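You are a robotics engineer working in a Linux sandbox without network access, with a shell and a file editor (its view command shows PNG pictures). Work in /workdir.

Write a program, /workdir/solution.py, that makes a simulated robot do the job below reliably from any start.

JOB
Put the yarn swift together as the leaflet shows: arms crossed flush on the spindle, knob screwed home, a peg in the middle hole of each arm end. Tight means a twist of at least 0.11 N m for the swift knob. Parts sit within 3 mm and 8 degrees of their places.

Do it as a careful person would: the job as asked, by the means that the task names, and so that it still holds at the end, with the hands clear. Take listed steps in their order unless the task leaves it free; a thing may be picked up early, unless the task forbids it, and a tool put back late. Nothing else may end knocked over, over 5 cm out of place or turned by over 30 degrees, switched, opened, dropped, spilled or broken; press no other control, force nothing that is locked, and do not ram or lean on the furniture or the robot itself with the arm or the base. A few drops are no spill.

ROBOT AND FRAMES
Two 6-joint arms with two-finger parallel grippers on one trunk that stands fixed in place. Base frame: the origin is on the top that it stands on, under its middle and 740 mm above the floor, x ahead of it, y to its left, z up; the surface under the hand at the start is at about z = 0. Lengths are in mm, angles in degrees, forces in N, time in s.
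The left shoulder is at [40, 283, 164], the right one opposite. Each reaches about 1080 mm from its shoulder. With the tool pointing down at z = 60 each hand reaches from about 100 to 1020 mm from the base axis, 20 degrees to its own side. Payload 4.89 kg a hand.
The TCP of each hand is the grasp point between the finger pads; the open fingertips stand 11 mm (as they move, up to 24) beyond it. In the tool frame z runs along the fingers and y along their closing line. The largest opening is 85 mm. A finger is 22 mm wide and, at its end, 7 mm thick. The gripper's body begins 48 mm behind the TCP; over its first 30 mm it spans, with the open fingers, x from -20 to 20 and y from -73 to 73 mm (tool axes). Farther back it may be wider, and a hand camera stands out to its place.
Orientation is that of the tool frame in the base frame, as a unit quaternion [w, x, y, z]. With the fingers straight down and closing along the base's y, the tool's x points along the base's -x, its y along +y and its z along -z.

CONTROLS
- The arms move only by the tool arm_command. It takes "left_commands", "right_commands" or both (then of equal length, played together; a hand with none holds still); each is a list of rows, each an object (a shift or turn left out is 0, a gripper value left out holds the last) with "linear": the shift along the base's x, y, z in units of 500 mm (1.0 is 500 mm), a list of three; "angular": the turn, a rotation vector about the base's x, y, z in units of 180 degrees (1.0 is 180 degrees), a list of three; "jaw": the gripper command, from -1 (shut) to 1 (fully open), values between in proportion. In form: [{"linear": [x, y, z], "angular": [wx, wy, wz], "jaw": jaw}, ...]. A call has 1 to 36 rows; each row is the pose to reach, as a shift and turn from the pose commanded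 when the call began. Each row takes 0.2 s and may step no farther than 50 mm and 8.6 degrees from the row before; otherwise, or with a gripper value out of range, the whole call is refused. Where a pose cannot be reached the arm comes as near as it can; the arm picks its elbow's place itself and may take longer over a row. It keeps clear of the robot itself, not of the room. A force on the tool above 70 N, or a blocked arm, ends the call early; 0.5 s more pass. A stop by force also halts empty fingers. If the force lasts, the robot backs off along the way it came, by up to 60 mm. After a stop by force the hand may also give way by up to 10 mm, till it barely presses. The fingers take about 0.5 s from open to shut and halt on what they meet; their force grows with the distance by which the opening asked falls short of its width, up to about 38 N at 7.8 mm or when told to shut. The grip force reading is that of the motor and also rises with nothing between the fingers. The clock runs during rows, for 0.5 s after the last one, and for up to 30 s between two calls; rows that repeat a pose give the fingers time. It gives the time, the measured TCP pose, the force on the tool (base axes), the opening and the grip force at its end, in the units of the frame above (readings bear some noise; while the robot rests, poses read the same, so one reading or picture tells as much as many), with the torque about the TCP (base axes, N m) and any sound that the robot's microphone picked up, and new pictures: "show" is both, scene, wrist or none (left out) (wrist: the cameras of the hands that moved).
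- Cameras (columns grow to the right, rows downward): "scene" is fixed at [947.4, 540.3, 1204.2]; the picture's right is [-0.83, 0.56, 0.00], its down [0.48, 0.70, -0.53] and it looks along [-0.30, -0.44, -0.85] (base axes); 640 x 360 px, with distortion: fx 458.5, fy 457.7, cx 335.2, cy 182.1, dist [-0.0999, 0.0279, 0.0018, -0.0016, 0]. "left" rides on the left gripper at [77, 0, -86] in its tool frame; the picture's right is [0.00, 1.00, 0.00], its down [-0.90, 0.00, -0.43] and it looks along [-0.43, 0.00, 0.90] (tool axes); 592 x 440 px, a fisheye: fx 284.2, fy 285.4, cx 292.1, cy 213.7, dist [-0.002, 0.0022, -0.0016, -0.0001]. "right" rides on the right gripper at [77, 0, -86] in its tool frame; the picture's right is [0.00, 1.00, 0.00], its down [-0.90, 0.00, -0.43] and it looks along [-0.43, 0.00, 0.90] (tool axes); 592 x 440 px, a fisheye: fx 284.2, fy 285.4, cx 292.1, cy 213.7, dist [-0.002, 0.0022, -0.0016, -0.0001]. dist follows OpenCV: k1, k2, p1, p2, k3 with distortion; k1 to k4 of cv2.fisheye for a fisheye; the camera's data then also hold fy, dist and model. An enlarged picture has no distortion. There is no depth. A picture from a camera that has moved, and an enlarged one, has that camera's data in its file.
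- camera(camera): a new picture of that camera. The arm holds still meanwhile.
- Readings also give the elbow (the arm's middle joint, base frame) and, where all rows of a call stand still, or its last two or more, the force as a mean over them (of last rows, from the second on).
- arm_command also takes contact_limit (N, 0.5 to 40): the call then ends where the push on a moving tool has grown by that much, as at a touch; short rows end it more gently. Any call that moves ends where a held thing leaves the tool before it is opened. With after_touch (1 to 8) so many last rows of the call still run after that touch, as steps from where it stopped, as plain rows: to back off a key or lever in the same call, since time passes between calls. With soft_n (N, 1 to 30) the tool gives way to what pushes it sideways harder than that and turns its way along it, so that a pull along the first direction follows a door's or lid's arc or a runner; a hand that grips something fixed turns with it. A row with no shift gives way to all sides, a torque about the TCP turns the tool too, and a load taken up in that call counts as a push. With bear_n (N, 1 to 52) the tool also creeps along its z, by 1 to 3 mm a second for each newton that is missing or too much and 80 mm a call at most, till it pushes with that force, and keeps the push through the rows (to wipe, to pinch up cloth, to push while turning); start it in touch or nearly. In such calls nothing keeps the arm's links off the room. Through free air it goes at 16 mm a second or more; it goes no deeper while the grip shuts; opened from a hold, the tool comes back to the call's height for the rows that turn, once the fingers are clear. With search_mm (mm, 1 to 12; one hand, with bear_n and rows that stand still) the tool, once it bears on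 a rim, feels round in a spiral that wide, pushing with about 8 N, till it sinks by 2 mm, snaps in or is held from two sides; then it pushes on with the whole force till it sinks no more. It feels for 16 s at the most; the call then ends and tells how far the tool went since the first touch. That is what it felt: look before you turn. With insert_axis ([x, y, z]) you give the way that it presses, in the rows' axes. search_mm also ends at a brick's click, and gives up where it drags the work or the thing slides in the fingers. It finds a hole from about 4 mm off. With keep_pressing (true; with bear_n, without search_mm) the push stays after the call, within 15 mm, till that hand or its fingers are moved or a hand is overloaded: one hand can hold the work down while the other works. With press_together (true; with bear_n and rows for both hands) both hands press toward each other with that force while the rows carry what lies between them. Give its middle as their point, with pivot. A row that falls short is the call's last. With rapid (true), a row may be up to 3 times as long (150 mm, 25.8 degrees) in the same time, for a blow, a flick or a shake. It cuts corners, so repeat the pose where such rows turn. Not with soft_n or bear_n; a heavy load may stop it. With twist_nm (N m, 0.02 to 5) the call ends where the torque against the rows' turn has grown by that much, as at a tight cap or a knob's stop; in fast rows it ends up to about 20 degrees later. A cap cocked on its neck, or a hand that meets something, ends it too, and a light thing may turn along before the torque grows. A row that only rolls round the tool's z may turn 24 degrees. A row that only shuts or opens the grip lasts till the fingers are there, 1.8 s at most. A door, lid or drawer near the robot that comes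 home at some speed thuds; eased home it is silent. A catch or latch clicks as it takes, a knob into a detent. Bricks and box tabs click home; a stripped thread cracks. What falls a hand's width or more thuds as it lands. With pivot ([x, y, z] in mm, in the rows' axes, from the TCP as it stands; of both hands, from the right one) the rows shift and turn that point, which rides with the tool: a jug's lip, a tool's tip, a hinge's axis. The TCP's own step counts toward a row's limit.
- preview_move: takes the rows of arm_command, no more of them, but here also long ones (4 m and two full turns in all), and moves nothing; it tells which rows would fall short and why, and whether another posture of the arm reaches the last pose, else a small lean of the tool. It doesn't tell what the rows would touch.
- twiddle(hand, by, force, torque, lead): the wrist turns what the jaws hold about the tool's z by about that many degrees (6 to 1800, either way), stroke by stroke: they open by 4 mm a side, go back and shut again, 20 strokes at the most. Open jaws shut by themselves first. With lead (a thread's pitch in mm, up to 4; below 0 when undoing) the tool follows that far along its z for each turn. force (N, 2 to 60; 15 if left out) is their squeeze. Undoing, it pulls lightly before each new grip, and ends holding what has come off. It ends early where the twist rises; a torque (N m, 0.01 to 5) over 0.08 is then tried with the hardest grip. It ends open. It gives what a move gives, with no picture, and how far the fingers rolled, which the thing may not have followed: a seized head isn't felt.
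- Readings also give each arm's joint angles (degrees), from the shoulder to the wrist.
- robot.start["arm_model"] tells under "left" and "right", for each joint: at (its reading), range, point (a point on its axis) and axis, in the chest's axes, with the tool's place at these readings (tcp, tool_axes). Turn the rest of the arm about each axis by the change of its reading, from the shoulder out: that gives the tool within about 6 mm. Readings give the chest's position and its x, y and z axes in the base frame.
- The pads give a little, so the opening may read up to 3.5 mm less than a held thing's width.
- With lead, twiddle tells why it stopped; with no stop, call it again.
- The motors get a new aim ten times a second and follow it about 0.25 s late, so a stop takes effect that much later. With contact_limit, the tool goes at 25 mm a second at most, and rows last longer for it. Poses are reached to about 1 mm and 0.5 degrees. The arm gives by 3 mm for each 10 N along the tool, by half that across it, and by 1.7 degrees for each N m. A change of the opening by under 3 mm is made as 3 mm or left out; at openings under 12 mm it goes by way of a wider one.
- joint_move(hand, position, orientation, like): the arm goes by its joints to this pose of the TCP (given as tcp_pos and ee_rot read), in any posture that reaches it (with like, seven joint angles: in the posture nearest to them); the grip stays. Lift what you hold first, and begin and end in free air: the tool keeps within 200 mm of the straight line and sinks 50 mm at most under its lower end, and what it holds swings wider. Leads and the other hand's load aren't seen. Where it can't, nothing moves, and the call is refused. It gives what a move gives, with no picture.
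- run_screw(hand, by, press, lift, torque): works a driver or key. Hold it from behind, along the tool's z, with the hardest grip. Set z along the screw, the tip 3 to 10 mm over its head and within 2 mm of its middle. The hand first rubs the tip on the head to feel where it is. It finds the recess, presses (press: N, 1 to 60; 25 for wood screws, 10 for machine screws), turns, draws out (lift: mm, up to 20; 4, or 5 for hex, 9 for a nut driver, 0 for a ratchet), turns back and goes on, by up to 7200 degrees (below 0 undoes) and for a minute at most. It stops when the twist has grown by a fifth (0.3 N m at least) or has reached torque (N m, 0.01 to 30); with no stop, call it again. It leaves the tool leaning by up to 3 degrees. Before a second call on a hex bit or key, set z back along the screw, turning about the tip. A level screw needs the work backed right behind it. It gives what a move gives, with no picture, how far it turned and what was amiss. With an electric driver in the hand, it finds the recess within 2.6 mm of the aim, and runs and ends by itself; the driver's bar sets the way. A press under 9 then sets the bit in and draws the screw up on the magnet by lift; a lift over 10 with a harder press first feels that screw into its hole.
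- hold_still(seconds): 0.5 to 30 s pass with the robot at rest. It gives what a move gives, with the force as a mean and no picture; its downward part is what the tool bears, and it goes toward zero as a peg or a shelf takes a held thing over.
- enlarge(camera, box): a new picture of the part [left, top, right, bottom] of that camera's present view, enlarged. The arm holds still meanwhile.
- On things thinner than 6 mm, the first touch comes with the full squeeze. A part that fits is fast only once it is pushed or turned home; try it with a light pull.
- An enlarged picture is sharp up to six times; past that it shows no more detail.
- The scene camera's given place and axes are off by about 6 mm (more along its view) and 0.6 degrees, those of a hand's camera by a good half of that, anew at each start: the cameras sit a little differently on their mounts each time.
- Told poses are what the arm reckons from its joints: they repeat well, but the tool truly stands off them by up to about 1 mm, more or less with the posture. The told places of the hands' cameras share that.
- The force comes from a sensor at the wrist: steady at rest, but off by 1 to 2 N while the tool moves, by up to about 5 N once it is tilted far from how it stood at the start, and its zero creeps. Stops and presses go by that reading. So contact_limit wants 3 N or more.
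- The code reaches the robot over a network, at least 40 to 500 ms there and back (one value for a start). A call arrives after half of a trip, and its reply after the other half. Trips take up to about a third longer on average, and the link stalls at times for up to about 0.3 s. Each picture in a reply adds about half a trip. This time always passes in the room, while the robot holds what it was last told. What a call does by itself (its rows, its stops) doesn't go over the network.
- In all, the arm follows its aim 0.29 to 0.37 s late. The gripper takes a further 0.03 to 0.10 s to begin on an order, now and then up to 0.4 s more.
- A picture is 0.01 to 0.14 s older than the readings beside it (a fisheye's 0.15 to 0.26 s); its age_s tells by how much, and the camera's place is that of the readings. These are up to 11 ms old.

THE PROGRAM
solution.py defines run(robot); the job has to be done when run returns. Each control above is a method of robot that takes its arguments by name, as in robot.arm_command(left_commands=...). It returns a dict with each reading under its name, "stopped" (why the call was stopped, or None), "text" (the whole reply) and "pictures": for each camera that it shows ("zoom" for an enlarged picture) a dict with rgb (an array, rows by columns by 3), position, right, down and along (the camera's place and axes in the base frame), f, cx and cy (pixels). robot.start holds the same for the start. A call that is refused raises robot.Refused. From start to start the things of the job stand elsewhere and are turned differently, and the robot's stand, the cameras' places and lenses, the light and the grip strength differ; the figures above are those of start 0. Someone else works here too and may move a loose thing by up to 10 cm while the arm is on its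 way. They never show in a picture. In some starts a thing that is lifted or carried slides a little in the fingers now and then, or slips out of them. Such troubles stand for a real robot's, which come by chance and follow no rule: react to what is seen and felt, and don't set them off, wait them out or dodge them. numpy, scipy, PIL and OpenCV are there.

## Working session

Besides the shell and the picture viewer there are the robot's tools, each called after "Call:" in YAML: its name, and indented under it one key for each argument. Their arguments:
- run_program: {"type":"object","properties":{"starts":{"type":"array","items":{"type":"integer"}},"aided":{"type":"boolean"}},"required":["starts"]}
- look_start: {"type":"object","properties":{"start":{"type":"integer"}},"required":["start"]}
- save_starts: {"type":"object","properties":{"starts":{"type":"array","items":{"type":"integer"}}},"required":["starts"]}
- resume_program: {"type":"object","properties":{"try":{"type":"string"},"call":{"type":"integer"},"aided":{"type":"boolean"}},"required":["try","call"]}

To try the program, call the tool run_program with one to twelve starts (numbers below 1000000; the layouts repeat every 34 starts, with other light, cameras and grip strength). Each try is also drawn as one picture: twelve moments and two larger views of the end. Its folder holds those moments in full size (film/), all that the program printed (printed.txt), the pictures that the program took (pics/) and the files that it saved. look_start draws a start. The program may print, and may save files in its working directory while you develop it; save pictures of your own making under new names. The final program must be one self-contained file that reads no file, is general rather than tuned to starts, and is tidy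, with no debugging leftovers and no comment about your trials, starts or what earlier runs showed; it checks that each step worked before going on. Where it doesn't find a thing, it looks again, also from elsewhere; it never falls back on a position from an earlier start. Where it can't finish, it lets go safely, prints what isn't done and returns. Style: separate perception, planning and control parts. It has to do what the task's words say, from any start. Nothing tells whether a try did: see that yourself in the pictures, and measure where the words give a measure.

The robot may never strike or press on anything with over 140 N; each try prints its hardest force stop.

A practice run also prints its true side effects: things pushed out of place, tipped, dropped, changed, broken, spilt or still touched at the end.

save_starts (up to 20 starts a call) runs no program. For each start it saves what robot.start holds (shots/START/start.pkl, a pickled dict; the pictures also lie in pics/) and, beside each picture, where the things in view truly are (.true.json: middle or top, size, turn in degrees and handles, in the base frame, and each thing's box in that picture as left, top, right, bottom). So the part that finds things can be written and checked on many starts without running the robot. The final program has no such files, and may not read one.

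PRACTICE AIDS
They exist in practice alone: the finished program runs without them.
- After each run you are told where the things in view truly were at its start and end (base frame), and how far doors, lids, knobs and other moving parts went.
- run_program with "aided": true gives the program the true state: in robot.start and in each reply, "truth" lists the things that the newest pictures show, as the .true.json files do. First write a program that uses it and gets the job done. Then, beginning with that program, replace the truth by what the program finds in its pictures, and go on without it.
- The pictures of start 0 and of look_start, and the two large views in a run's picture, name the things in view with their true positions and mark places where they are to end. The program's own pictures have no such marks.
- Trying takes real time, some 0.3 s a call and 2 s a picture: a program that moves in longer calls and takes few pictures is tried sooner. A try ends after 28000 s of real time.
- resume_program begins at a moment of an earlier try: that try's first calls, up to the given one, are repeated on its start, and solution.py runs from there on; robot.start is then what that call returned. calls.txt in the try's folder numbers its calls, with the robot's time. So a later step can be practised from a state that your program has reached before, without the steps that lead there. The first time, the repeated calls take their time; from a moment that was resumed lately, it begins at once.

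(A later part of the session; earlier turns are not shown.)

```bash
cd /workdir && cat src/c_plan.py
```

```text
# ======================================================================================
# Planning: postures, clearances, grasps, routes and places to put things
# ======================================================================================

HOVER = 60.0             # the hand takes its last look this far before a grasp
PLAYS = (16, 8)          # the jaws come this much wider than the part, with ample and with scant room
ARM_GRIP = 31.0          # an arm is held this far from its hole, which faces the camera
STEEPEST = 56.0          # the tool leans no farther from straight down

# A way to take a part: the width that the jaws meet, the opening that they come with, and whether
# the part can be mounted as it is held.
Grasp = namedtuple("Grasp", "hand tool width opening direct")
# A way to hold a part on a level top: the part's tilt, and how far the hand then reaches below it.
Hold = namedtuple("Hold", "cost tool tilt sag")


class NoRoom(Setback):
    """A part lies so close to other things that the fingers cannot get round it."""


class Seat(namedtuple("Seat", "base offset entry")):
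    """Where a part belongs on another body, and how far above that the two first meet."""

    @property
    def pose(self):
        return self.base.pose @ self.offset

    def miss(self, part):
        """How far a part is off this seat: sideways, upward and in tilt."""
        gap = part.position - self.pose[:3, 3]
        return norm(gap[:2]), gap[2], angle_between(part.axis, self.pose[:3, 2])


class Linkage:
    """The joints of one arm, from the model that the robot tells."""

    def __init__(self, model, chest):
        self.used = used = np.ptp(model["range"], axis=1) > 0
        self.rest, self.limits = np.array(model["at"])[used], np.array(model["range"])[used]
        self.points = carry(chest, model["point"])[used]
        self.axes = np.array(model["axis"])[used] @ chest[:3, :3].T
        self.tool = chest @ pose(model["tcp"], np.transpose(model["tool_axes"]))

    def forward(self, joints):
        frame, points, axes = np.eye(4), [], []
        for angle, point, axis in zip(joints - self.rest, self.points, self.axes):
            points.append(carry(frame, point))
            axes.append(frame[:3, :3] @ axis)
            frame = frame @ motion(np.r_[0, 0, 0, axis * angle], point)
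        return np.array(points), np.array(axes), frame @ self.tool

    def solve(self, target, margin=6.0):
        """The joint angles for a tool pose in the arm's usual posture, or None."""
        joints = self.rest.copy()
        for _ in range(40):
            points, axes, tool = self.forward(joints)
            error = difference(target, tool) * [1, 1, 1, 4, 4, 4]
            if norm(error) < 0.5:
                joints[-1] = wrapped(joints[-1])
                within = (joints > self.limits[:, 0] + margin) & (joints < self.limits[:, 1] - margin)
                return joints if within.all() else None
            rates = np.c_[np.radians(np.cross(axes, tool[:3, 3] - points)), 4 * axes]
            step = np.linalg.solve(rates @ rates.T + 0.05 * np.eye(6), rates @ error)
            joints += step * min(1, 30 / np.abs(step).max())
        return None

    def winding(self, joints):
        """Roughly the tool's turn about the vertical, counted on past half a turn."""
        return joints[0] * self.axes[0, 2] + joints[-1] * self.axes[-1, 2]

    def roll_room(self, joints):
        """How far the wrist can still roll clockwise and anticlockwise, seen from above."""
        low, high = np.sort((self.limits[-1] - joints[-1]) * np.sign(self.axes[-1, 2]))
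        return -low, high

    def spheres(self, joints):
        """Middles and radii of spheres that fill the arm from the shoulder to the flange."""
        points, axes, tool = self.forward(joints)
        elbow = points[2] + axes[1] * np.dot(points[1] - points[2], axes[1])
        links = [(points[1], elbow, 57), (points[2], points[3], 45), (points[3], points[4], 48),
                 (points[4], points[5], 48), (points[5], carry(tool, -UP * 120), 45)]
        return np.vstack([np.linspace(np.r_[start, radius], np.r_[end, radius], int(norm(end - start) / 25) + 2)
                          for start, end, radius in links])


def clearance(points, obstacles):
    """The least distance of these points from the obstacles."""
    return min([body.distance(points).min(initial=np.inf) for body in obstacles], default=np.inf)


def footprint_distance(boards, points):
    """How far outside the boards these points lie, seen from above; below 0 inside one."""
    gaps = [(np.abs(board.local(points)) - board.shape.blocks[0].half)[..., :2].max(axis=-1) for board in boards]
    return np.min(gaps + [np.full(points.shape[:-1], 99.0)], axis=0)


def shortfall(room, wanted):
    return np.maximum(0.0, wanted - room)


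def backed(tool, distance):
    return tool @ pose(-UP * distance)


def lean_of(tool):
    return angle_between(tool[:3, 2], -UP)


def hand_points(tool, openings):
    return carry(tool, np.vstack([gripper_cloud(round(opening)) for opening in openings]))


def hand_cost(tool, openings, obstacles):
    """What speaks against the hand standing at this pose and drawing back from it."""
    points = hand_points(tool, openings)
    if points[:, 2].min() < 0.8:
        return np.inf
    near = [body for body in obstacles if body.distance(tool[:3, 3]) < 260]
    fingers = points[:, 2] < tool[2, 3] + 35
    boards = [body for body in near if body.shape.name == "board"]
    others = [body for body in near if body not in boards]
    floor = min(points[:, 2].min(), clearance(points, boards))
    swept = np.vstack([points - tool[:3, 2] * back for back in (0, 15, 35, HOVER)])
    room = clearance(swept, others)
    if min(floor - 0.8, room + 2) < 0:
        return np.inf
    return (6 * shortfall(floor, 2.5) + 12 * shortfall(room, 4) + shortfall(room, 20)
            + 0.3 * shortfall(clearance(points[~fingers], others), 40))


def posture_cost(hand, tool, obstacles):
    """What speaks against the arm's posture for this tool pose. A steep upper arm may nudge the
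    leaflet along; a stretched one would bear down on it."""
    joints = hand.linkage.solve(tool)
    if joints is None:
        return np.inf
    spheres = hand.linkage.spheres(joints)
    centres, radii = spheres[:, :3], spheres[:, 3]
    room = min([(body.distance(centres) - radii).min() for body in obstacles] + [(centres[:, 2] - radii).min()])
    steep = angle_between(centres[1] - centres[0], UP) < 36
    if room < 10 and not steep:
        return np.inf
    apart = (norm(centres[:, None] - hand.neighbour[:, :3], axis=2) - radii[:, None] - hand.neighbour[:, 3]).min()
    return (4 * shortfall(room, 8 if steep else 25) + 3 * shortfall(apart, 40) + 0.03 * abs(joints[-1])
            + 0.5 * shortfall(170 - abs(joints[-1]), 15) + 0.1 * abs(joints[0]))


def cheapest(options, further_cost):
    """The best of (cost, option) pairs once a further cost, dearer to work out, is added."""
    best_cost, best = np.inf, None
    for cost, option in sorted(options, key=lambda pair: pair[0]):
        if cost >= best_cost:
            break
        cost += further_cost(option)
        if cost < best_cost:
            best_cost, best = cost, option
    return best


def tool_at(point, closing, pointing, depth, width):
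    """The tool pose at which the fingertips reach this deep beyond a point."""
    closing = unit(closing - pointing * np.dot(closing, pointing))
    rotation = np.column_stack([np.cross(closing, pointing), closing, pointing])
    return pose(point + pointing * (depth - fingertip(width)), rotation)


def arm_grips(arm):
    """Ways to hold an arm as (cost, tool pose, width, direct). One that lies upside down is best
    held well off its middle, which leaves the fingers room to roll it over at the edge of a board."""
    along, across, top = arm.pose[:3, :3].T
    faces = ((top, across, 28.0, 5.0), (-top, across, 28.0, 5.0), (across, top, 18.0, -3.0), (-across, top, 18.0, -3.0))
    upper, closing, width, depth = max(faces, key=lambda face: face[0][2])
    best = 75.0 if np.dot(upper, top) < -0.5 else ARM_GRIP
    for side, offset, less in product((-1, 1), (ARM_GRIP, 42.0, 60.0, 75.0, 90.0), (0.0, 3.0)):
        ahead = along * side
        tool = tool_at(arm.position - ahead * offset, np.cross(-upper, ahead), -upper, depth - less, width)
        direct = upper is top and offset < 50
        yield abs(offset - best) + 3 * less + 60 * (not direct), tool, width, direct


def turned_grips(part):
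    """Ways to hold a knob or a peg as (cost, tool pose, width, direct)."""
    shape, lean = part.shape, angle_between(part.axis, UP)
    if lean < STEEPEST:
        for closing in circle(24) @ part.pose[:3, :3].T:
            depth = 5.5 if shape is KNOB else 15.0
            yield 0.0, tool_at(part.middle, closing, -part.axis, depth, shape.width), shape.width, True
    if 8 < lean < 172:
        closings = [unit(np.cross(part.axis, UP)) * side for side in (-1, 1)]
    else:
        closings = circle(16) if shape is KNOB else []
    for closing, pitch, depth in product(closings, range(-55, 56, 10), (2.0, 4.0, 6.0)):
        pointing = turn(closing * pitch) @ -UP
        askew = angle_between(pointing, -part.axis)
        if shape is KNOB:
            yield 50 - 2 * depth, tool_at(part.middle, closing, pointing, depth, shape.width), shape.width, False
            continue
        for height in (34, 47, 60, 70):
            tool = tool_at(carry(part.pose, UP * height), closing, pointing, depth - 1, 14.0)
            direct, hidden = askew < STEEPEST and height > 50, np.dot(tool[:3, 0], part.axis) > 0
            cost = 40 - 3 * depth + 0.5 * abs(height - 60)
            yield cost + (0.3 * askew + 30 * hidden if direct else 90), tool, 14.0, direct


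def resting_cost(shape, tilt, drop):
    """How far from ready for mounting a part comes to lie if it is let go at this tilt and height.
    An arm rolls back as it drops off the lower finger."""
    if shape in ARMS:
        tilt = tilt + 2 * drop
        return np.select([tilt < 50, tilt < 119], [0.2 * tilt, 70 + 3 * shortfall(110, tilt)], 400) + 4 * drop
    if shape is KNOB:
        return (1.5 * tilt if tilt < 22 else 60 + 2 * abs(tilt - 90) if abs(tilt - 90) < 13 else 200.0) + 4 * drop
    return abs(tilt - 90) + 4 * drop


def resting_holds(shape, grip, width):
    """The best ways to hold a part on a level top, its middle over the origin. The grip is the
    part's pose in the tool frame."""
    holds = []
    for lean in range(-69, 70, 3):
        tool = pose(rotation=TOOL_DOWN @ turn((AHEAD if shape in ARMS else LEFT) * lean))
        if shape in ARMS:
            along = (tool @ grip)[:3, 0]
            tool = pose(rotation=turn(swing(along, along * [1, 1, 0]))) @ tool
        part = Body(shape, tool @ grip)
        tool = shifted(tool, -np.r_[part.middle[:2], part.cloud[:, 2].min()])
        sag = shortfall(hand_points(tool, (width, width + 11))[:, 2].min(), 1.2)
        tilt = angle_between(part.axis, UP)
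        cost = resting_cost(shape, tilt, shortfall(BOARD_TOP * (shape in ARMS), sag)) + 0.05 * abs(lean) + 0.1 * sag
        holds.append(Hold(cost, tool, tilt, sag))
    return sorted(holds, key=lambda hold: hold.cost)[:3]


def plan_grasp(part, hands, obstacles):
    """The best grasp of a part; hands maps each hand to the cost of choosing it."""
    def further_cost(grasp):
        cost = hand_cost(grasp.tool, (grasp.width, grasp.opening), obstacles)
        if cost < np.inf:
            cost += max(posture_cost(grasp.hand, backed(grasp.tool, back), obstacles) for back in (0, HOVER))
        if cost < np.inf and not grasp.direct:
            cost += resting_holds(part.shape, inv(grasp.tool) @ part.pose, grasp.width)[0].cost
        return cost

    grips = arm_grips(part) if part.shape in ARMS else turned_grips(part)
    grasp = cheapest([(cost + 0.2 * lean_of(tool) + extra + 5 * (PLAYS[0] - play), Grasp(hand, tool, width, width + play, direct))
                      for (cost, tool, width, direct), (hand, extra), play in product(grips, hands.items(), PLAYS)
                      if lean_of(tool) <= STEEPEST], further_cost)
    if grasp is None:
        raise NoRoom(f"there is no room to take the {part.shape.name}")
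    return grasp


def plan_rest(hand, chart, obstacles):
    """A tool pose for putting the load down on a free patch of the table or of a board. Fingers that
    reach lower than the load have to stand beside the board, or else the load drops the last bit."""
    shape, openings = hand.load.shape, (hand.opening, hand.opening + 11)
    boards = [body for body in obstacles if body.shape.name == "board"]
    others = [body for body in obstacles if body not in boards]
    spots = chart.GRID[::5, ::5].reshape(-1, 2) @ AXES[:2]
    spots = spots[chart.edge_distance(spots) > 70]
    footing = -footprint_distance(boards, spots)
    on_board = footing > (60 if shape is PEG else 22)
    options = []
    for hold, angle in product(resting_holds(shape, hand.grip, hand.opening), range(0, 360, 15)):
        tool = spin(angle) @ hold.tool
        outline = spots[:, None] + carry(tool @ hand.grip, shape.cloud[::7]) * [1, 1, 0]
        points = hand_points(tool, openings)
        low = points[points[:, 2] < max(1.2, points[:, 2].min() + 1)][::3]
        overhang = footprint_distance(boards, spots[:, None] + low).min(axis=1) * on_board
        drop = np.where(overhang > 8, shortfall(BOARD_TOP, hold.sag), hold.sag)
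        room = np.min([body.distance(outline + 14 * UP).min(axis=1) for body in others], axis=0)
        room = np.minimum(room, np.where(on_board, 50, footprint_distance(boards, outline).min(axis=1) + 12))
        inland = chart.edge_distance(outline).min(axis=1)
        costs = (resting_cost(shape, hold.tilt, drop) + norm(spots - hand.load.middle, axis=1) / 12
                 + abs(wrapped(heading(tool) - heading(hand.pose))) / 15 + shortfall(room, 65)
                 + 0.5 * shortfall(inland, 80 if shape in ARMS else 120)
                 + (drop < hold.sag) * (shortfall(overhang, 22) + shortfall(footing, 35)))
        costs[(room < 28) | (inland < 25)] = np.inf
        options += [(costs[i], shifted(tool, spots[i] + UP * (drop[i] + BOARD_TOP * on_board[i]))) for i in np.argsort(costs)[:8]]
    tool = cheapest(options, lambda tool: hand_cost(tool, openings, obstacles) + posture_cost(hand, tool, obstacles))
    if tool is None:
        raise Setback(f"there is no room to put the {shape.name} down")
    return tool


def free_seats(shape, stand, placed):
    """The seats that the next part of this shape may take, each with a cost."""
    if shape is PALE_ARM:
        return [(4 * abs(wrapped(angle, 90)), Seat(stand, pose(UP * ARM_SEAT) @ spin(angle), SPINDLE_TOP - ARM_SEAT + 9))
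                for angle in range(0, 360, 15)]
    if shape is DARK_ARM:
        return [(0.0, Seat(placed[0], spin(angle), SPINDLE_TOP - ARM_SEAT)) for angle in (-90, 90)]
    if shape is KNOB:
        return [(0.0, Seat(stand, pose(UP * KNOB_START), SPINDLE_TOP - KNOB_START))]
    seats = [Seat(arm, pose((side * HOLE_PLACES[1], 0, 9 - PIN_LENGTH)), PIN_LENGTH)
             for arm in placed[:2] for side in (-1, 1)]
    return [(0.0, seat) for seat in seats if all(seat.miss(body)[0] > 20 for body in placed)]


def plan_mount(hand, seats, obstacles):
    """The seat for the load, turned so that the hand stands well at it."""
    part, options = hand.load, []
    loose = [body for body in obstacles if body.shape not in (STAND, *ARMS) and body.shape.name != "board"]
    for cost, seat in seats:
        if part.shape in ARMS:
            cross = np.vstack([carry(seat.pose @ spin(angle), part.shape.cloud) for angle in (0, 90)])
            options.append((cost + 30 * shortfall(clearance(cross, loose), 6), seat))
            continue
        for angle in range(0, 360, 10):
            turned = seat._replace(offset=seat.offset @ spin(angle))
            facing = (turned.pose @ inv(hand.grip))[:3, 0]
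            awkward = 25 * abs(np.dot(facing, seat.base.pose[:3, 0])) - 0.15 * norm(seat.pose[:3, 3] - part.position)
            options.append((cost + 100 + awkward * (part.shape is PEG), turned))

    def further_cost(seat):
        tool = seat.pose @ inv(hand.grip)
        cost = posture_cost(hand, tool, obstacles)
        if cost < np.inf and part.shape is KNOB:
            cost += hand.linkage.roll_room(hand.linkage.solve(tool))[1] / 4
        if cost < np.inf:
            cost += hand_cost(tool, (hand.opening, hand.opening + 10), obstacles)
        return cost + norm(turn_vector(tool[:3, :3] @ hand.pose[:3, :3].T)) / 30

    seat = cheapest(options, further_cost)
    if seat is None:
        raise Setback(f"the {part.shape.name} cannot be mounted as it is held")
    return seat


def plan_views(target, hands, obstacles):
    """A hand and two tool poses from which its camera sees a point from two sides."""
    options = [(extra + abs(offset) / 6, (hand, [pose((target[0] + 25, target[1] + offset + side, 205), TOOL_DOWN)
                                                for side in (-55, 55)]))
               for hand, extra in hands.items() for offset in range(-270, 271, 45)]
    views = cheapest(options, lambda option: max(posture_cost(option[0], tool, obstacles) for tool in option[1]))
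    if views is None:
        raise Setback("neither hand can look there")
    return views


def nudged(leaflet, hand):
    """Where the leaflet stands after the arm, in its present posture, has pushed it ahead."""
    spheres = hand.linkage.spheres(hand.joints)
    aside = leaflet.local(spheres[0, :3])[1]
    step = np.r_[AHEAD, 0, 0, -np.degrees(aside / LEAFLET.gyration ** 2)]
    places = (Body(LEAFLET, leaflet.pose @ motion(step * push, LEAFLET.middle)) for push in range(0, 80, 3))
    return next((place.pose for place in places if (place.distance(spheres[:, :3]) > spheres[:, 3]).all()), leaflet.pose)


def leaflet_drift(leaflet, home):
    """How far the leaflet's middle stands ahead of where it stood, and by how much it is turned."""
    middle = carry(inv(home) @ leaflet.pose, LEAFLET.middle)
    return middle[0] - LEAFLET.middle[0], heading(inv(home) @ leaflet.pose)


def plan_push(leaflet, home, hands, obstacles):
    """A hand and the first and last tool pose for pushing the leaflet home with shut fingers. A push
    off its middle turns it back as well."""
    ahead, turned = leaflet_drift(leaflet, home)
    best = np.clip(-np.radians(turned) * LEAFLET.gyration ** 2 / ahead, -150, 150)
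    options = []
    for aside, yaw, lean in product(best + np.arange(-60, 61, 20), range(0, 360, 30), (0, 12, 25)):
        rotation = turn(LEFT * lean) @ turn(UP * yaw) @ TOOL_DOWN
        ends = [frame @ backed(pose((gap, aside, 13), rotation), fingertip(0)) for frame, gap in ((leaflet.pose, 18), (home, 3))]
        cost = abs(aside - best) + hand_cost(ends[0], [0], obstacles + [leaflet])
        options += [(cost + extra, (hand, *ends)) for hand, extra in hands.items()]
    push = cheapest(options, lambda push: posture_cost(push[0], push[1], obstacles + [leaflet])
                    + posture_cost(push[0], push[2], obstacles + [Body(LEAFLET, home)]))
    if push is None:
        raise Setback("there is no room to push the leaflet back")
    return push


def line(start, end, stride, degrees=7.0):
    """Poses along the straight way from one pose to another, the first left out."""
    step = difference(end, start)
    count = int(max(norm(step[:3]) / stride, norm(step[3:]) / degrees)) + 1
    return [motion(step * (i + 1) / count, start[:3, 3]) @ start for i in range(count)]


def lean_and_turn(tool):
    lean = swing(-UP, tool[:3, 2])
    return lean, heading(turn(-lean) @ tool[:3, :3] @ TOOL_DOWN)


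def route(hand, goal, obstacles, stride):
    """Poses that lead to the goal: up, over and down, no higher than the obstacles make it needful."""
    start, joints = hand.pose, hand.linkage.solve(goal, margin=1.0)
    if joints is None:
        raise Setback("a pose is out of reach")
    (lean, yaw), (end_lean, end_yaw) = lean_and_turn(start), lean_and_turn(goal)
    about = hand.linkage.winding(joints) - hand.linkage.winding(hand.joints)
    sweep = about + wrapped(end_yaw - yaw - about)
    shift = goal[:3, 3] - start[:3, 3]
    count = int(max(norm(shift) / stride, np.hypot(sweep, norm(end_lean - lean)) / 6.8)) + 1
    over = np.array([pose(start[:3, 3] + shift * f, turn(lean + (end_lean - lean) * f) @ turn(UP * (yaw + sweep * f)) @ TOOL_DOWN)
                     for f in np.linspace(0, 1, 2 * count + 1)])
    cloud = gripper_cloud(round(hand.opening))
    if hand.load:
        cloud = np.vstack([cloud, carry(hand.grip, hand.load.shape.cloud)])
    for level in np.arange(over[:, 2, 3].min(), 330, 10):
        over[:, 2, 3] = np.maximum(over[:, 2, 3], level)
        points = np.vstack([carry(tool, cloud) for tool in over])
        low = points[points[:, 2] < 300]
        if all(clearance(low, [body]) > body.shape.berth for body in obstacles) and points[:, 2].min() > 10:
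            break
    rise, sink = line(start, over[0], stride), line(over[-1], goal, stride)
    return rise + rise[-1:] * (len(rise) > 1) + list(over[2::2]) + [over[-1]] * (len(sink) > 1) + sink
```

```bash
cd /workdir && sed -n 1,300p src/d_ctl.py
```

```text
# ======================================================================================
# Control: the hands, the skills and the job
# ======================================================================================

GIVE = 0.3               # mm that the arm yields for each N
PARK = (330, 245, 650)   # places of the left hand; those of the right hand mirror them
LOOKOUTS = [[(465, 235, 400), (465, 50, 400)], [(560, 240, 360), (420, 130, 330)]]
RUN_DOWN_TORQUE = 0.07   # N m at which the knob counts as run down
TIGHT_TORQUE = 0.175     # steady twist that is aimed at
LEAST_TORQUE = 0.135     # steady twist that will do where the fingers slip first
STOP_TORQUE = 0.24       # a single reading this high means that the knob has met its stop
LEAFLET_PLAY = 28.0      # a leaflet that the arms have nudged farther than this is pushed back
ORDER = [PALE_ARM, DARK_ARM, KNOB, PEG, PEG, PEG, PEG]
TRIES = 9


class Hand:
    """One arm with its gripper and camera. All moves are reckoned from the pose that it reads."""

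    def __init__(self, robot, side, readings):
        self.robot, self.side, self.readings = robot, side, readings
        chest = pose(readings["chest position"], np.transpose(readings["chest axes"]))
        self.linkage = Linkage(robot.start["arm_model"][side], chest)
        self.lens = robot.start["pictures"][side]
        self.camera_seat = inv(self.pose) @ camera_pose(self.lens)
        self.mount = np.eye(4)
        self.mirror = np.array([1, 1 if side == "left" else -1, 1])
        self.neighbour = None
        self.load = self.grip = None

    def read(self, name):
        return np.array(self.readings[f"{self.side}_{name}"], float)

    @property
    def pose(self):
        return pose(self.read("tcp_pos"), Rotation.from_quat(np.roll(self.read("ee_rot"), -1)).as_matrix())

    @property
    def joints(self):
        return self.read("joint angles")[self.linkage.used]

    @property
    def opening(self):
        return float(self.read("width"))

    @property
    def force(self):
        return self.read("mean force" if f"{self.side}_mean force" in self.readings else "contact_force")

    @property
    def twist(self):
        return self.read("ft_torque")[2]

    def post(self, place):
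        return pose(np.multiply(place, self.mirror), TOOL_DOWN)

    def send(self, poses, opening=None, **guards):
        """Run one call of poses; true if one of the given guards ended it."""
        steps = [difference(frame, self.pose) for frame in poses]
        rows = [{"linear": list(step[:3] / 500), "angular": list(step[3:] / 180)} for step in steps]
        if opening is not None:
            rows = [dict(row, jaw=float(np.clip(opening / 42.5 - 1, -1, 1))) for row in rows]
        before = self.opening
        reply = self.robot.arm_command(**{f"{self.side}_commands": rows}, **guards)
        self.readings.update(reply)
        if self.load:
            self.load.pose = self.pose @ self.grip
            if self.opening < min(before, self.load.shape.width) - 6 and self.opening < 10:
                name, self.load = self.load.shape.name, None
                raise Setback(f"the {name} slipped out of the fingers")
        if reply["stopped"] and not guards.keys() & {"contact_limit", "twist_nm", "bear_n"}:
            raise Setback(f"the {self.side} arm was stopped: {reply['stopped']}")
        return bool(reply["stopped"])

    def follow(self, poses, opening=None, **guards):
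        """Go through the poses and come to rest at the last; true if a guard stopped the hand."""
        while poses:
            turns = [norm(difference(frame, self.pose)[3:]) for frame in poses[:34]]
            count = next((i for i, angle in enumerate(turns) if angle > 150), len(turns))
            part, poses = poses[:count], poses[count:]
            if self.send(part + part[-1:] * (0 if poses else 2), opening, **guards):
                return True
            gap = difference(part[-1], self.pose)
            if norm(gap[:3]) > 7 or norm(gap[3:]) > 4:
                raise Setback(f"the {self.side} arm fell short of its aim")
            poses = line(self.pose, poses[0], 45, 8.2) + poses[1:] if poses else []
        return False

    def move(self, tool, stride=20.0, **guards):
        return self.follow(line(self.pose, tool, stride), **guards)

    def set_jaws(self, opening):
        self.send([self.pose] * 3, opening)

    def take(self, part, width, opening=0.0):
        """Shut the jaws on a part of this width."""
        self.set_jaws(opening)
        if not width - 4.5 < self.opening < width + 2.5:
            found = self.opening
            self.set_jaws(max(width, found) + 10)
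            raise Setback(f"the jaws shut to {found:.0f} mm on the {part.shape.name}")
        grip = inv(self.pose) @ part.pose
        self.load, self.grip = part, shifted(grip, -LEFT * carry(grip, part.shape.middle)[1] * (part.shape is not PEG))

    def let_go(self):
        self.load = None
        self.set_jaws(self.opening + 11)

    def bear(self, force, travel=0.0, search=None):
        """Creep straight down, about this far, till the hand bears this force; with a search
        width, feel round for a hole as well."""
        options = {"search_mm": search} if search else {}
        self.send([self.pose] * int(np.clip(travel / 3 + 9, 3, 36)), bear_n=force, insert_axis=list(-UP), **options)

    def press(self, travel, force, free):
        """Push straight down in small steps till the hand bears this force more than in free air
        or has gone this far."""
        start = self.pose
        for _ in range(int(travel / 2) + 4):
            missing, left = force - (self.force - free)[2], travel - (start[2, 3] - self.pose[2, 3])
            if missing < 0.6 or left < 0.3:
                break
            self.send([shifted(self.pose, -UP * np.clip(min(missing * GIVE * 1.2, left), 0.5, 3.2))] * 3)

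    def ease_off(self, free):
        """Lift the hand till it hardly bears on anything."""
        for _ in range(3):
            push = self.force[2] - free[2]
            if push > 1.5:
                self.send([shifted(self.pose, UP * min((push - 0.5) * GIVE, 5))] * 3)

    def turn_about(self, pivot, angle, stride, lead=0.0, **guards):
        """Turn about a vertical line, rising by the lead for each turn; true if a guard stopped it."""
        count = int(abs(angle) / stride) + 1
        return self.follow([motion(np.r_[0, 0, lead * part / 360, 0, 0, part], pivot) @ self.pose
                            for part in np.linspace(0, angle, count + 1)[1:]], **guards)

    def look(self, target=None, radius=0.0):
        """A wide view, or an enlarged one of the ball of this radius round the target."""
        if target is None:
            picture = self.robot.camera(camera=self.side)["pictures"][self.side]
        else:
            wide = View(self.lens, self.pose @ self.camera_seat @ self.mount)
            half = int(np.clip(np.arctan(radius / norm(target - wide.eye)) * wide.focal[0], 40, 190))
            column, row = np.clip(wide.project(target), half, wide.size - half).astype(int).tolist()
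            box = [column - half, row - half, column + half, row + half]
            picture = self.robot.enlarge(camera=self.side, box=box)["pictures"]["zoom"]
        riders = [Body(gripper_shape(self.opening), self.pose)] + ([self.load] if self.load else [])
        return View(picture, camera_pose(picture) @ self.mount, riders)


class Job:
    """The assembly: what is known of the table, and the steps that change it."""

    def __init__(self, robot):
        readings = dict(robot.start)
        self.robot = robot
        self.hands = [Hand(robot, side, readings) for side in ("left", "right")]
        for hand, other in zip(self.hands, self.hands[::-1]):
            hand.neighbour = other.linkage.spheres(other.linkage.solve(other.post(PARK)))
        self.hand = self.hands[1]
        self.chart = self.stand = self.leaflet = self.leaflet_home = None
        self.placed, self.loose, self.boards = [], [], []
        self.last_seen = {}

    # ---- what stands on the table --------------------------------------------------

    @property
    def swift(self):
        return [self.stand] + self.placed if self.stand else []

    def things(self, but=None):
        everything = self.swift + self.loose + self.boards + [self.leaflet]
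        return [body for body in everything if body not in (None, but, self.hand.load)]

    def hand_choice(self):
        return {hand: 0.0 if hand is self.hand else 8.0 for hand in self.hands}

    def level_swift(self):
        level = pose(self.stand.position * [1, 1, 0]) @ spin(heading(self.stand.pose))
        move_all(self.swift, level @ inv(self.stand.pose))

    def fit_swift(self, bodies, views, window):
        """Fit the swift or a part of it. The arms spin freely, so that their cross may have turned."""
        slack = (12, 12, 0.5, 0.15, 0.15, 5)
        match = fit(bodies, views, self.things(), slack, window)
        if len(bodies) > 1 and match.outline < 0.85:
            for group in (self.placed, [self.stand]):
                fit(group, views, self.things(), (0.01, 0.01, 0.01, 0.01, 0.01, 8), 2 * window)
            match = fit(bodies, views, self.things(), slack, 3)
        return match

    def refit_swift(self, views, bodies=None, window=6):
        """Fit the swift, or some bodies of it, anew; the rest goes along. True if it is there."""
        self.level_swift()
        bodies = bodies or self.swift
        before = {body: body.pose for body in self.swift}
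        there = believable(self.fit_swift(bodies, views, window))
        move_all([body for body in self.swift if body not in bodies], bodies[0].pose @ inv(before[bodies[0]]))
        for body in () if there else self.swift:
            body.pose = before[body]
        return there

    def locate_swift(self):
        frame = self.chart.stand()
        if frame is None:
            raise Setback("the stand is not in sight")
        self.stand = self.stand or Body(STAND, frame)
        frame = frame @ spin(90 * round(wrapped(heading(self.stand.pose) - heading(frame)) / 90))
        move_all(self.swift, frame @ inv(self.stand.pose))
        if self.placed:
            turned = self.chart.cross_heading(self.stand, ARMS[:len(self.placed)]) - heading(self.placed[0].pose)
            move_all(self.placed, frame @ spin(wrapped(turned, 180)) @ inv(frame))
            fit(self.placed, self.chart.views, [self.stand], (0.01, 0.01, 0.01, 0.01, 0.01, 8), 12)
            fit([self.stand], self.chart.views, self.placed, (0.01, 0.01, 0.01, 0.01, 0.01, 8), 12)
        self.fit_swift(self.swift, self.chart.views, 12)
        self.level_swift()

    def survey(self, hand, lookouts):
        """Look over the table from two places and note where everything is."""
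        self.employ(hand)
        views = []
        for tool in sorted(map(hand.post, lookouts), key=lambda tool: norm(tool[:3, 3] - hand.pose[:3, 3])):
            self.travel(tool)
            views.append(hand.look())
        self.chart = Chart(views)
        self.leaflet = self.chart.leaflet() or self.leaflet
        if self.leaflet and self.leaflet_home is None:
            self.leaflet_home = self.leaflet.pose
        self.boards, self.loose = self.chart.boards(), []
        self.locate_swift()
        settled = [body.shape for body in self.placed + [hand.load] if body]
        arms = [arm for arm in (self.chart.arm(shape) for shape in ARMS if shape not in settled) if arm]
        arms = [arm for arm in arms
                if fit([arm], views, self.swift, (15, 15, 12, 0.1, 4, 5), 14, arm.pose[:3, :3]).outline > 0.3]
        self.loose = arms + self.chart.red_parts(self.swift + [self.leaflet] * bool(self.leaflet))
        self.last_seen.update({body.shape: body.position for body in self.loose})

    def calibrate(self, hand):
        """Find how this hand's camera sits, by looking at the stand from several sides."""
        for attempt in range(4):
            hand.mount = np.eye(4)
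            try:
                self.survey(hand, LOOKOUTS[attempt % 2])
            except Setback as trouble:
                print(trouble)
                continue
            views = []
            for angle, back, height in ((0, 45, 215), (80, 30, 215), (-80, 30, 215), (0, 0, 125)):
                self.travel(pose(self.stand.position) @ spin(angle) @ pose((back, 0, height), TOOL_DOWN))
                views.append(hand.look(self.stand.position + 22 * UP, 125))
            mount, spread = mount_correction(views, self.stand)
            if spread < 1.5:
                hand.mount = mount
                return True
        raise Setback(f"the {hand.side} camera could not be set by the stand")

    def find(self, shape, attempt):
        """The next part of this shape and the close views that show how it lies."""
        side = self.last_seen.get(shape, 0 * UP)[1]
        hands = sorted(self.hands, key=lambda hand: -hand.mirror[1] * side - 120 * (hand is self.hand))
        for hand, lookouts in product(hands, LOOKOUTS[::-1] if attempt % 2 else LOOKOUTS):
            self.survey(hand, lookouts)
            parts = sorted((body for body in self.loose if body.shape is shape),
                           key=lambda body: norm(body.position - self.stand.position))
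            for part in np.roll(parts, -(attempt // 3)):
                viewer, tools = plan_views(part.middle, self.hand_choice(), self.things())
                self.employ(viewer)
                views = []
                for tool in sorted(tools, key=lambda tool: norm(tool[:3, 3] - viewer.pose[:3, 3])):
                    self.travel(tool)
                    views.append(viewer.look(part.cloud.mean(axis=0), {KNOB: 36, PEG: 65}.get(shape, 135)))
                if identify(part, views, self.things(but=part)):
                    return part, views
        raise Setback(f"no {shape.name} was found")

    # ---- moving about --------------------------------------------------------------

    def travel(self, tool, opening=None):
        hand = self.hand
        hand.follow(route(hand, tool, self.things(), 25.0 if hand.load else 40.0), opening)

    def employ(self, hand):
        """Make this the working hand; the other waits high up at its own side."""
        if hand is not self.hand:
            self.travel(self.hand.post(PARK))
            self.hand = hand

    # ---- skills --------------------------------------------------------------------

    def track(self, part, window):
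        """Look at a part that lies before the hand and note where it is now."""
        view = self.hand.look(part.middle - part.axis * 25 * (part.shape is PEG), 32 if part.shape is KNOB else 58)
        if not believable_in([view], part, self.things(but=part), (10, 10, 0.8, 1.5, 1.5, 4), window):
            raise Setback(f"the {part.shape.name} is no longer where it was")

    def pick(self, part):
        """Take hold of a part; true if it can be mounted as it is held."""
```

```bash
cd /workdir && sed -n 300,600p src/d_ctl.py; cat src/hook.py src/drop.py
```

```text
        """Take hold of a part; true if it can be mounted as it is held."""
        grasp = plan_grasp(part, self.hand_choice(), self.things(but=part))
        hold, hand = inv(part.pose) @ grasp.tool, grasp.hand
        self.employ(hand)
        self.travel(backed(grasp.tool, HOVER), grasp.opening)
        self.track(part, 10)
        tool = part.pose @ hold
        hand.move(backed(tool, HOVER - 12))
        if hand.move(backed(tool, 3), stride=5, contact_limit=7):
            raise Setback(f"the fingers met something on their way to the {part.shape.name}")
        self.track(part, 6)
        hand.move(pose(carry(part.pose, hold[:3, 3]), tool[:3, :3]))
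        hand.take(part, grasp.width)
        if self.leaflet:
            self.leaflet.pose = nudged(self.leaflet, hand)
        return grasp.direct

    def lift(self):
        hand = self.hand
        if hand.move(backed(hand.pose, 22), stride=5, contact_limit=14):
            raise Setback(f"the {hand.load.shape.name} is caught")

    def watch_load(self, views):
        """Note how the load sits in the fingers now."""
        hand, part = self.hand, self.hand.load
        axes, around = hand.pose[:3, :3], self.things()
        if not believable_in(views, part, around, (6, 1, 2, 1, 6, 1), 5, axes=axes):
            pads = carry(hand.pose, UP * 12)
            guesses = [motion(np.r_[axes @ (0, 0, slide), axes[:, 1] * pitch], pads) @ part.pose
                       for pitch, slide in product((0, -12, 12, -25, 25), (0, 8))]
            if not best_guess(part, guesses, views, around, (12, 1, 8, 1, 15, 1), 14, axes):
                part.pose = hand.pose @ hand.grip
                raise Setback(f"the {part.shape.name} is not seen in the fingers")
        hand.grip = inv(hand.pose) @ part.pose

    def look_at_load(self):
        """Views of the load and of what lies under it; an arm's slope shows best in a wide one."""
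        hand, part = self.hand, self.hand.load
        views = [hand.look(carry(part.pose, UP * 45 * (part.shape is PEG)), {KNOB: 48, PEG: 62}.get(part.shape, 70))]
        if part.shape in ARMS:
            views.append(hand.look())
        self.watch_load(views)
        return views

    def put_down(self):
        """Set the load down on a free patch, turned so that it comes to lie better."""
        hand = self.hand
        tool = plan_rest(hand, self.chart, self.things())
        self.travel(shifted(tool, 16 * UP))
        if not hand.move(shifted(tool, 3 * UP), stride=3, contact_limit=6):
            free = hand.force
            hand.press(3.0, 2.5, free)
        hand.let_go()
        hand.move(backed(hand.pose, 45), stride=6)

    def align(self, seat, twist):
        """Bring the load to just above its seat, by views that show both."""
        hand, part = self.hand, self.hand.load
        for _ in range(5):
            if not self.refit_swift(self.look_at_load(), [seat.base] if part.shape is PEG else None, 8):
                raise Setback("the swift is no longer where it was")
            aim = shifted(seat.pose @ spin(twist), UP * (seat.entry + 4.5))
            error = difference(aim, part.pose)
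            if norm(error[:2]) < 0.7 and abs(error[2]) < 2.5 and norm(error[3:]) < 0.7:
                return
            if norm(error[:2]) > 4:
                hand.move(shifted(aim @ inv(hand.grip), UP * max(0, -error[2])))
            hand.move(aim @ inv(hand.grip), stride=8)

    def drive(self, seat, force):
        """Press the load into its seat, feeling round where it catches; true if it went all the way."""
        hand = self.hand
        for search in (None, 2.0, 3.0):
            hand.bear(force, 0 if search else seat.miss(hand.load)[1] + 6 * (hand.load.shape is PEG), search)
            if seat.miss(hand.load)[1] < 1.6:
                return True
        return False

    def insert(self, force):
        """Carry the load to a free seat and press it in."""
        hand, shape = self.hand, self.hand.load.shape
        for attempt in range(3):
            self.look_at_load()
            seat = plan_mount(hand, free_seats(shape, self.stand, self.placed), self.things())
            self.travel(shifted(seat.pose, UP * (seat.entry + (28 if shape is DARK_ARM else 18))) @ inv(hand.grip))
            if self.refit_swift([hand.look()], window=14):
                break
            self.survey(hand, LOOKOUTS[attempt % 2])
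        for twist in (0, 0, 1, -1):
            self.align(seat, twist)
            free = hand.force
            if self.drive(seat, force):
                return seat, free
            if hand.move(shifted(hand.pose, UP * (seat.entry + 5 - seat.miss(hand.load)[1])), stride=4, contact_limit=25):
                break
        raise Setback(f"the {shape.name} does not go in")

    def regrip_knob(self, knob, angle, opening):
        """Let go of the knob on the spindle, turn the wrist back and take hold again."""
        hand = self.hand
        hand.let_go()
        hand.turn_about(knob.position, angle, 7.5)
        self.track(knob, 4)
        hand.move(tool_at(knob.middle, hand.pose[:3, 1], -UP, 5.5, KNOB.width))
        free = hand.force, hand.twist
        hand.take(knob, KNOB.width, opening)
        return free

    def run_down(self, free):
        """Run the knob down with a light grip, which slips before the thread is harmed. Gives the
        force and the twist that the hand reads when it is free."""
        hand, knob = self.hand, self.hand.load
        light, slack, halts = KNOB.width - 2.5, hand.twist, 0
        hand.set_jaws(light)
        for _ in range(14):
            hand.press(1.5, 2.5, free)
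            room = hand.linkage.roll_room(hand.joints)[0] - 7
            halted = hand.turn_about(knob.position, -room, 7.5, THREAD_PITCH, twist_nm=RUN_DOWN_TORQUE)
            halted = halted or hand.twist - slack > RUN_DOWN_TORQUE
            onward, back = hand.linkage.roll_room(hand.joints)
            free, slack = self.regrip_knob(knob, shortfall(onward, 100) if halted else back - 7, light)
            if halted and knob.position[2] < KNOB_HOME + 1.5:
                return free, slack
            halts = halts + 1 if halted else 0
            if halts == 3:
                hand.set_jaws(0)
                hand.turn_about(knob.position, hand.linkage.roll_room(hand.joints)[1] - 7, 5.0, THREAD_PITCH)
                raise Setback("the knob binds before it is home")
        raise Setback("the knob does not run down the thread")

    def tighten(self, free, slack):
        """Turn the knob on in small steps with the full grip, till the twist is high enough."""
        hand, knob = self.hand, self.hand.load
        hand.set_jaws(0)
        hand.press(3.0, 7.0, free)
        readings, steady = [0.0, 0.0], [0.0]
        while readings[-1] < STOP_TORQUE and steady[-1] < TIGHT_TORQUE and len(steady) < 45:
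            hand.turn_about(knob.position, -1.6, 2.0)
            readings.append(hand.twist - slack)
            steady.append(np.median(readings[-3:]))
            if len(steady) > 10 and steady[-10] > LEAST_TORQUE:
                break
        hand.ease_off(free)
        if readings[-1] < STOP_TORQUE and max(steady) < LEAST_TORQUE:
            raise Setback("the knob is not tight")

    def seat_under(self, part):
        """The seat that a part has already entered, if any."""
        for _, seat in free_seats(part.shape, self.stand, self.placed):
            aside, above, tilt = seat.miss(part)
            if aside < 4.5 and above < max(seat.entry - 2, 1.5) and tilt < 28:
                angle = heading(inv(seat.pose) @ part.pose)
                if part.shape not in ARMS:
                    return seat._replace(offset=seat.offset @ spin(angle))
                if abs(angle) < (8 if part.shape is PALE_ARM else 90):
                    return seat
        return None

    def accept(self, part, seat, views):
        """Check in the views that a part sits home; if so it counts as placed from now on."""
        if not self.refit_swift(views, [seat.base] if part.shape is PEG else None):
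            return False
        home = shifted(seat.pose, UP * (KNOB_HOME - KNOB_START) * (part.shape is KNOB))
        seated = believable_in(views, part, self.things(but=part), (0.2, 0.2, 4, 2, 2, 5), 5, prior=home)
        gap = difference(part.pose, home)
        if not seated or norm(gap[:2]) > 1.5 or abs(gap[2]) > 1.4 or angle_between(part.axis, UP) > (4 if part.shape is PEG else 2):
            return False
        part.pose = motion(gap * [1, 1, 0, 0, 0, 1], home[:3, 3]) @ home
        self.loose = [body for body in self.loose if body is not part]
        self.placed.append(part)
        return True

    def mount(self, shape, attempt):
        """One try at the next part; true if it ends up in its place."""
        part, views = self.find(shape, attempt)
        seat = self.seat_under(part)
        if seat and shape is not KNOB and self.accept(part, seat, views):
            return True
        direct = self.pick(part)
        hand, force = self.hand, {KNOB: 4.0, PEG: min(10.0 + attempt, 15.0)}.get(shape, 7.0)
        if seat:
            free = hand.force
            if shape is not KNOB:
                hand.move(shifted(seat.pose, UP * seat.miss(part)[1]) @ inv(hand.grip), stride=2)
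                self.drive(seat, force)
        else:
            self.lift()
            if not direct:
                self.look_at_load()
                self.put_down()
                return False
            seat, free = self.insert(force)
        if shape is KNOB:
            self.tighten(*self.run_down(free))
        hand.ease_off(free)
        hand.let_go()
        hand.move(backed(hand.pose, 25 if shape is PEG else 45), stride=10)
        view = hand.look(carry(part.pose, UP * 45 * (shape is PEG)), {KNOB: 50, PEG: 62}.get(shape, 120))
        if not self.accept(part, seat, [view]):
            raise Setback(f"the {shape.name} does not sit home")
        return True

    def free_hand(self, put_down):
        """Get rid of the load without a fall, in the given way, and draw the hand back."""
        hand = self.hand
        if hand.load and not self.seat_under(hand.load):
            put_down()
        if hand.load or hand.opening < 12:
            hand.let_go()
        if hand.pose[2, 3] < 170:
            hand.move(backed(hand.pose, 45), stride=8)

    def lower_load(self):
        hand = self.hand
        hand.move(shifted(hand.pose, -UP * hand.load.cloud[:, 2].min()), stride=5, contact_limit=5)

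    def straighten_leaflet(self):
        """The shoulders pass close by the leaflet; push it back if they have shifted it much."""
        for _ in range(2):
            if not self.leaflet or leaflet_drift(self.leaflet, self.leaflet_home)[0] < LEAFLET_PLAY:
                return
            hand, first, last = plan_push(self.leaflet, self.leaflet_home, self.hand_choice(), self.things(but=self.leaflet))
            self.employ(hand)
            hand.set_jaws(0)
            self.travel(backed(first, HOVER))
            if not hand.move(first, stride=5, contact_limit=6):
                hand.move(last, stride=4, contact_limit=15)
                hand.move(first, stride=8)
            hand.move(backed(hand.pose, HOVER), opening=45)
            self.survey(hand, LOOKOUTS[0])

    def review(self):
        """Look the table over. A peg that is not seen in its hole has to be seen to again."""
        self.survey(self.hand, LOOKOUTS[0])
        self.placed = [part for part in self.placed if part.shape is not PEG
                       or believable_in(self.chart.views, Body(PEG, part.pose), self.things(but=part), (3, 3, 1, 2, 2, 1), 4)]
        self.straighten_leaflet()

    # ---- the job -------------------------------------------------------------------

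    def attempt(self, step, *arguments):
        """Run a step and give its result; after a setback, get the hand free and give None."""
        remedies = [partial(self.free_hand, way) for way in (self.put_down, self.put_down, self.lower_load)]
        for action in [partial(step, *arguments)] + remedies:
            try:
                return action()
            except (Setback, self.robot.Refused) as trouble:
                print(f"Setback: {trouble}")
        return None

    def assemble(self):
        """Mount the missing parts in their order, till all are in place or one will not go."""
        for _ in range(2 * len(ORDER)):
            if len(self.placed) == len(ORDER):
                return
            shape = ORDER[len(self.placed)]
            if not any(self.attempt(self.mount, shape, attempt) for attempt in range(TRIES)):
                return
            if shape is KNOB or len(self.placed) == len(ORDER):
                self.attempt(self.review)

    def perform(self):
        if all(self.attempt(self.calibrate, hand) for hand in self.hands):
            self.assemble()
        self.attempt(self.travel, self.hand.post(PARK))


def run(robot):
    job = Job(robot)
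    job.perform()
    missing = [shape.name for shape in ORDER[len(job.placed):]]
    print("Not done: " + ", ".join(missing) if missing else "The swift is put together.")


# ---- development hook ----
import pickle as _pk, time as _tm, traceback as _tb
_LIMIT = 99999
np.set_printoptions(suppress=True)
_NOTE = set(); _LOG = []; _TR = []; _run = run; _T0 = _tm.time()
def _ps(T): return f'{T[:3,3].round(2)} h{heading(T):.1f} t{swing(UP,T[:3,2])[:2].round(1)}'
class _Rec:
    def __init__(s, r):
        s.r = r; s.start = r.start; s.Refused = r.Refused; _LOG.append(('start', {}, s.pack(r.start)))
    def pack(s, rep):
        rep = dict(rep)
        if rep.get('pictures'):
            rep['pictures'] = {k: dict(p, rgb=None) for k, p in rep['pictures'].items()}
        return rep
    def __getattr__(s, name):
        def call(**k):
            if len(_LOG) > _LIMIT: raise KeyboardInterrupt
            try: rep = getattr(s.r, name)(**k)
            except s.Refused as e:
                _LOG.append((name, k, str(e))); _TR.append(f'#{len(_LOG)-1} REFUSED {e}'); raise
            _LOG.append((name, k, dict(s.pack(rep), real=_tm.time()-_T0)))
            if rep.get('text') and any(w in rep['text'] for w in ('crack', 'leant')): _NOTE.add(rep['text'][max(rep['text'].find('crack'), rep['text'].find('leant'))-25:][:60].replace('\n',' '))
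            if name == 'arm_command':
                h = 'left' if 'left_commands' in k else 'right'
                ex = [l.replace('the commanded pose is now the measured one','').replace('since the first touch','')[:200] for l in rep['text'].split('\n') if not l.startswith(('left_', 'right_', 'chest', 'clock')) and 'joints allow' not in l and 'so far' not in l and 'as much as was asked' not in l]
                _TR.append(f"#{len(_LOG)-1} t{rep['clock']} {h[0]} n{len(k[h+'_commands'])} {rep[h+'_tcp_pos']} j6={rep[h+'_joint angles'][6]} F{rep.get(h+'_mean force',rep[h+'_contact_force'])} T{rep[h+'_ft_torque']} w{rep[h+'_width']} g{rep[h+'_grip_force']} {ex if ex else ''}")
            else:
                _TR.append(f'#{len(_LOG)-1} {name}')
            return rep
        return call
def _trace(owner, name, show=lambda a, r: ''):
    f = owner[name] if isinstance(owner, dict) else getattr(owner, name)
    def g(*a, **k):
        if not isinstance(owner, dict): _TR.append(f'> {name} ' + ' '.join(getattr(getattr(x, 'shape', x), 'name', '') for x in a[1:] if isinstance(x, (Body, Shape))))
        try: r = f(*a, **k)
        except Setback as e:
            _TR.append(f'! {name}: {e}'); raise
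        t = show(a, r)
        if t: _TR.append(f'  {name}: {t}')
        return r
    if isinstance(owner, dict): owner[name] = g
    else: setattr(owner, name, g)
_G = globals(); _quiet = [0]
_trace(_G, 'fit', lambda a, m: '' if _quiet[0] else f'{a[0][0].shape.name}x{len(a[0])} {_ps(a[0][0].pose)} o{m.outline:.2f} e{m.edges:.2f} n{m.count}')
_bg = best_guess
def best_guess(body, guesses, views, around, *a):
    _quiet[0] += 1
    try: r = _bg(body, guesses, views, around, *a)
    finally: _quiet[0] -= 1
    m = agreement([body], views, around); _TR.append(f'  best: {body.shape.name} {_ps(body.pose)} o{m.outline:.2f} e{m.edges:.2f} n{m.count}'); return r
_trace(_G, 'mount_correction', lambda a, r: f'{None if r[0] is None else difference(r[0],np.eye(4)).round(2)} spread {r[1]:.2f}')
_trace(_G, 'plan_grasp', lambda a, r: f'{r.hand.side} {r.tool[:3,3].round(1)} {[np.round(x) for x in lean_and_turn(r.tool)]} direct {r.direct}')
_trace(_G, 'plan_rest', lambda a, r: f'{r[:3,3].round(1)} {[np.round(x) for x in lean_and_turn(r)]}')
_trace(Job, 'survey', lambda a, r: '; '.join(f'{b.shape.name} {b.position.round().astype(int)}' for b in a[0].things()))
_trace(Job, 'watch_load', lambda a, r: _ps(pose(rotation=TOOL_DOWN) @ a[0].hand.grip))
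_trace(Job, 'drive', lambda a, r: f'{r} miss {np.round(a[1].miss(a[0].hand.load),2)}')
_trace(_G, 'leaflet_drift', lambda a, r: f'{np.round(r,1)}')
_trace(_G, 'plan_push', lambda a, r: f'{r[0].side} {r[1][:3,3].round()} {r[2][:3,3].round()} {[np.round(x) for x in lean_and_turn(r[1])]}')
_trace(Job, 'accept', lambda a, r: f'{r}')
for _n in ('mount', 'pick', 'lift', 'put_down', 'align', 'run_down', 'tighten', 'regrip_knob', 'free_hand', 'insert', 'straighten_leaflet', 'review'): _trace(Job, _n)
def run(robot):
    try: _run(_Rec(robot) if not hasattr(type(robot), 'replay') else robot)
    except KeyboardInterrupt: print('limit')
    except Exception:
        if hasattr(type(robot), 'replay'): raise
        print(_tb.format_exc()[-900:])
    finally:
        if not hasattr(type(robot), 'replay'):
            open('trace.txt', 'w').write('\n'.join(_TR)); _pk.dump(_LOG, open('rec.pkl', 'wb'))
            print(f'real {_tm.time()-_T0:.0f}s cpu {_tm.process_time():.0f}s calls {len(_LOG)}', sorted(_NOTE)[-2:] or '')

# ---- development: let parts fall on the way, to practise getting them back ----
import sys as _sys
_DROPS = {}; _RNG = [None]; _NDROP = 2; TRIES = 16
_travel = Job.travel
def _dropping(self, tool, opening=None):
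    hand = self.hand; n = len(self.placed)
    if _sys._getframe(1).f_code.co_name == 'insert' and hand.load and _DROPS.get(n, 0) < _NDROP:
        if _RNG[0] is None: _RNG[0] = np.random.default_rng(int(abs(self.stand.position.sum()) * 1000))
        _DROPS[n] = _DROPS.get(n, 0) + 1
        poses = route(hand, tool, self.things(), 25.0)
        k = int(_RNG[0].integers(1, max(2, len(poses) - 1)))
        if k > 8:
            hand.follow(poses[:k - 6]); poses = line(hand.pose, poses[k - 6], 45, 8.2) + poses[k - 5:]; k = 6
        poses = poses[:k + 2]
        steps = [difference(f, hand.pose) for f in poses]
        rows = [{"linear": list(s[:3] / 500), "angular": list(s[3:] / 180)} for s in steps]
        for r in rows[k:]: r['jaw'] = float((hand.opening + 14) / 42.5 - 1)
        _TR.append(f'DROP {hand.load.shape.name} from {hand.load.middle.round()}')
        reply = self.robot.arm_command(**{f"{hand.side}_commands": rows})
        hand.readings.clear(); hand.readings.update(reply)
        hand.load = None; hand.set_jaws(hand.opening + 3)
        raise Setback('dropped')
    return _travel(self, tool, opening)
Job.travel = _dropping
def print(*a, **k):
    if not str(a[0]).startswith('Setback'): __import__('builtins').print(*a, **k)
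```

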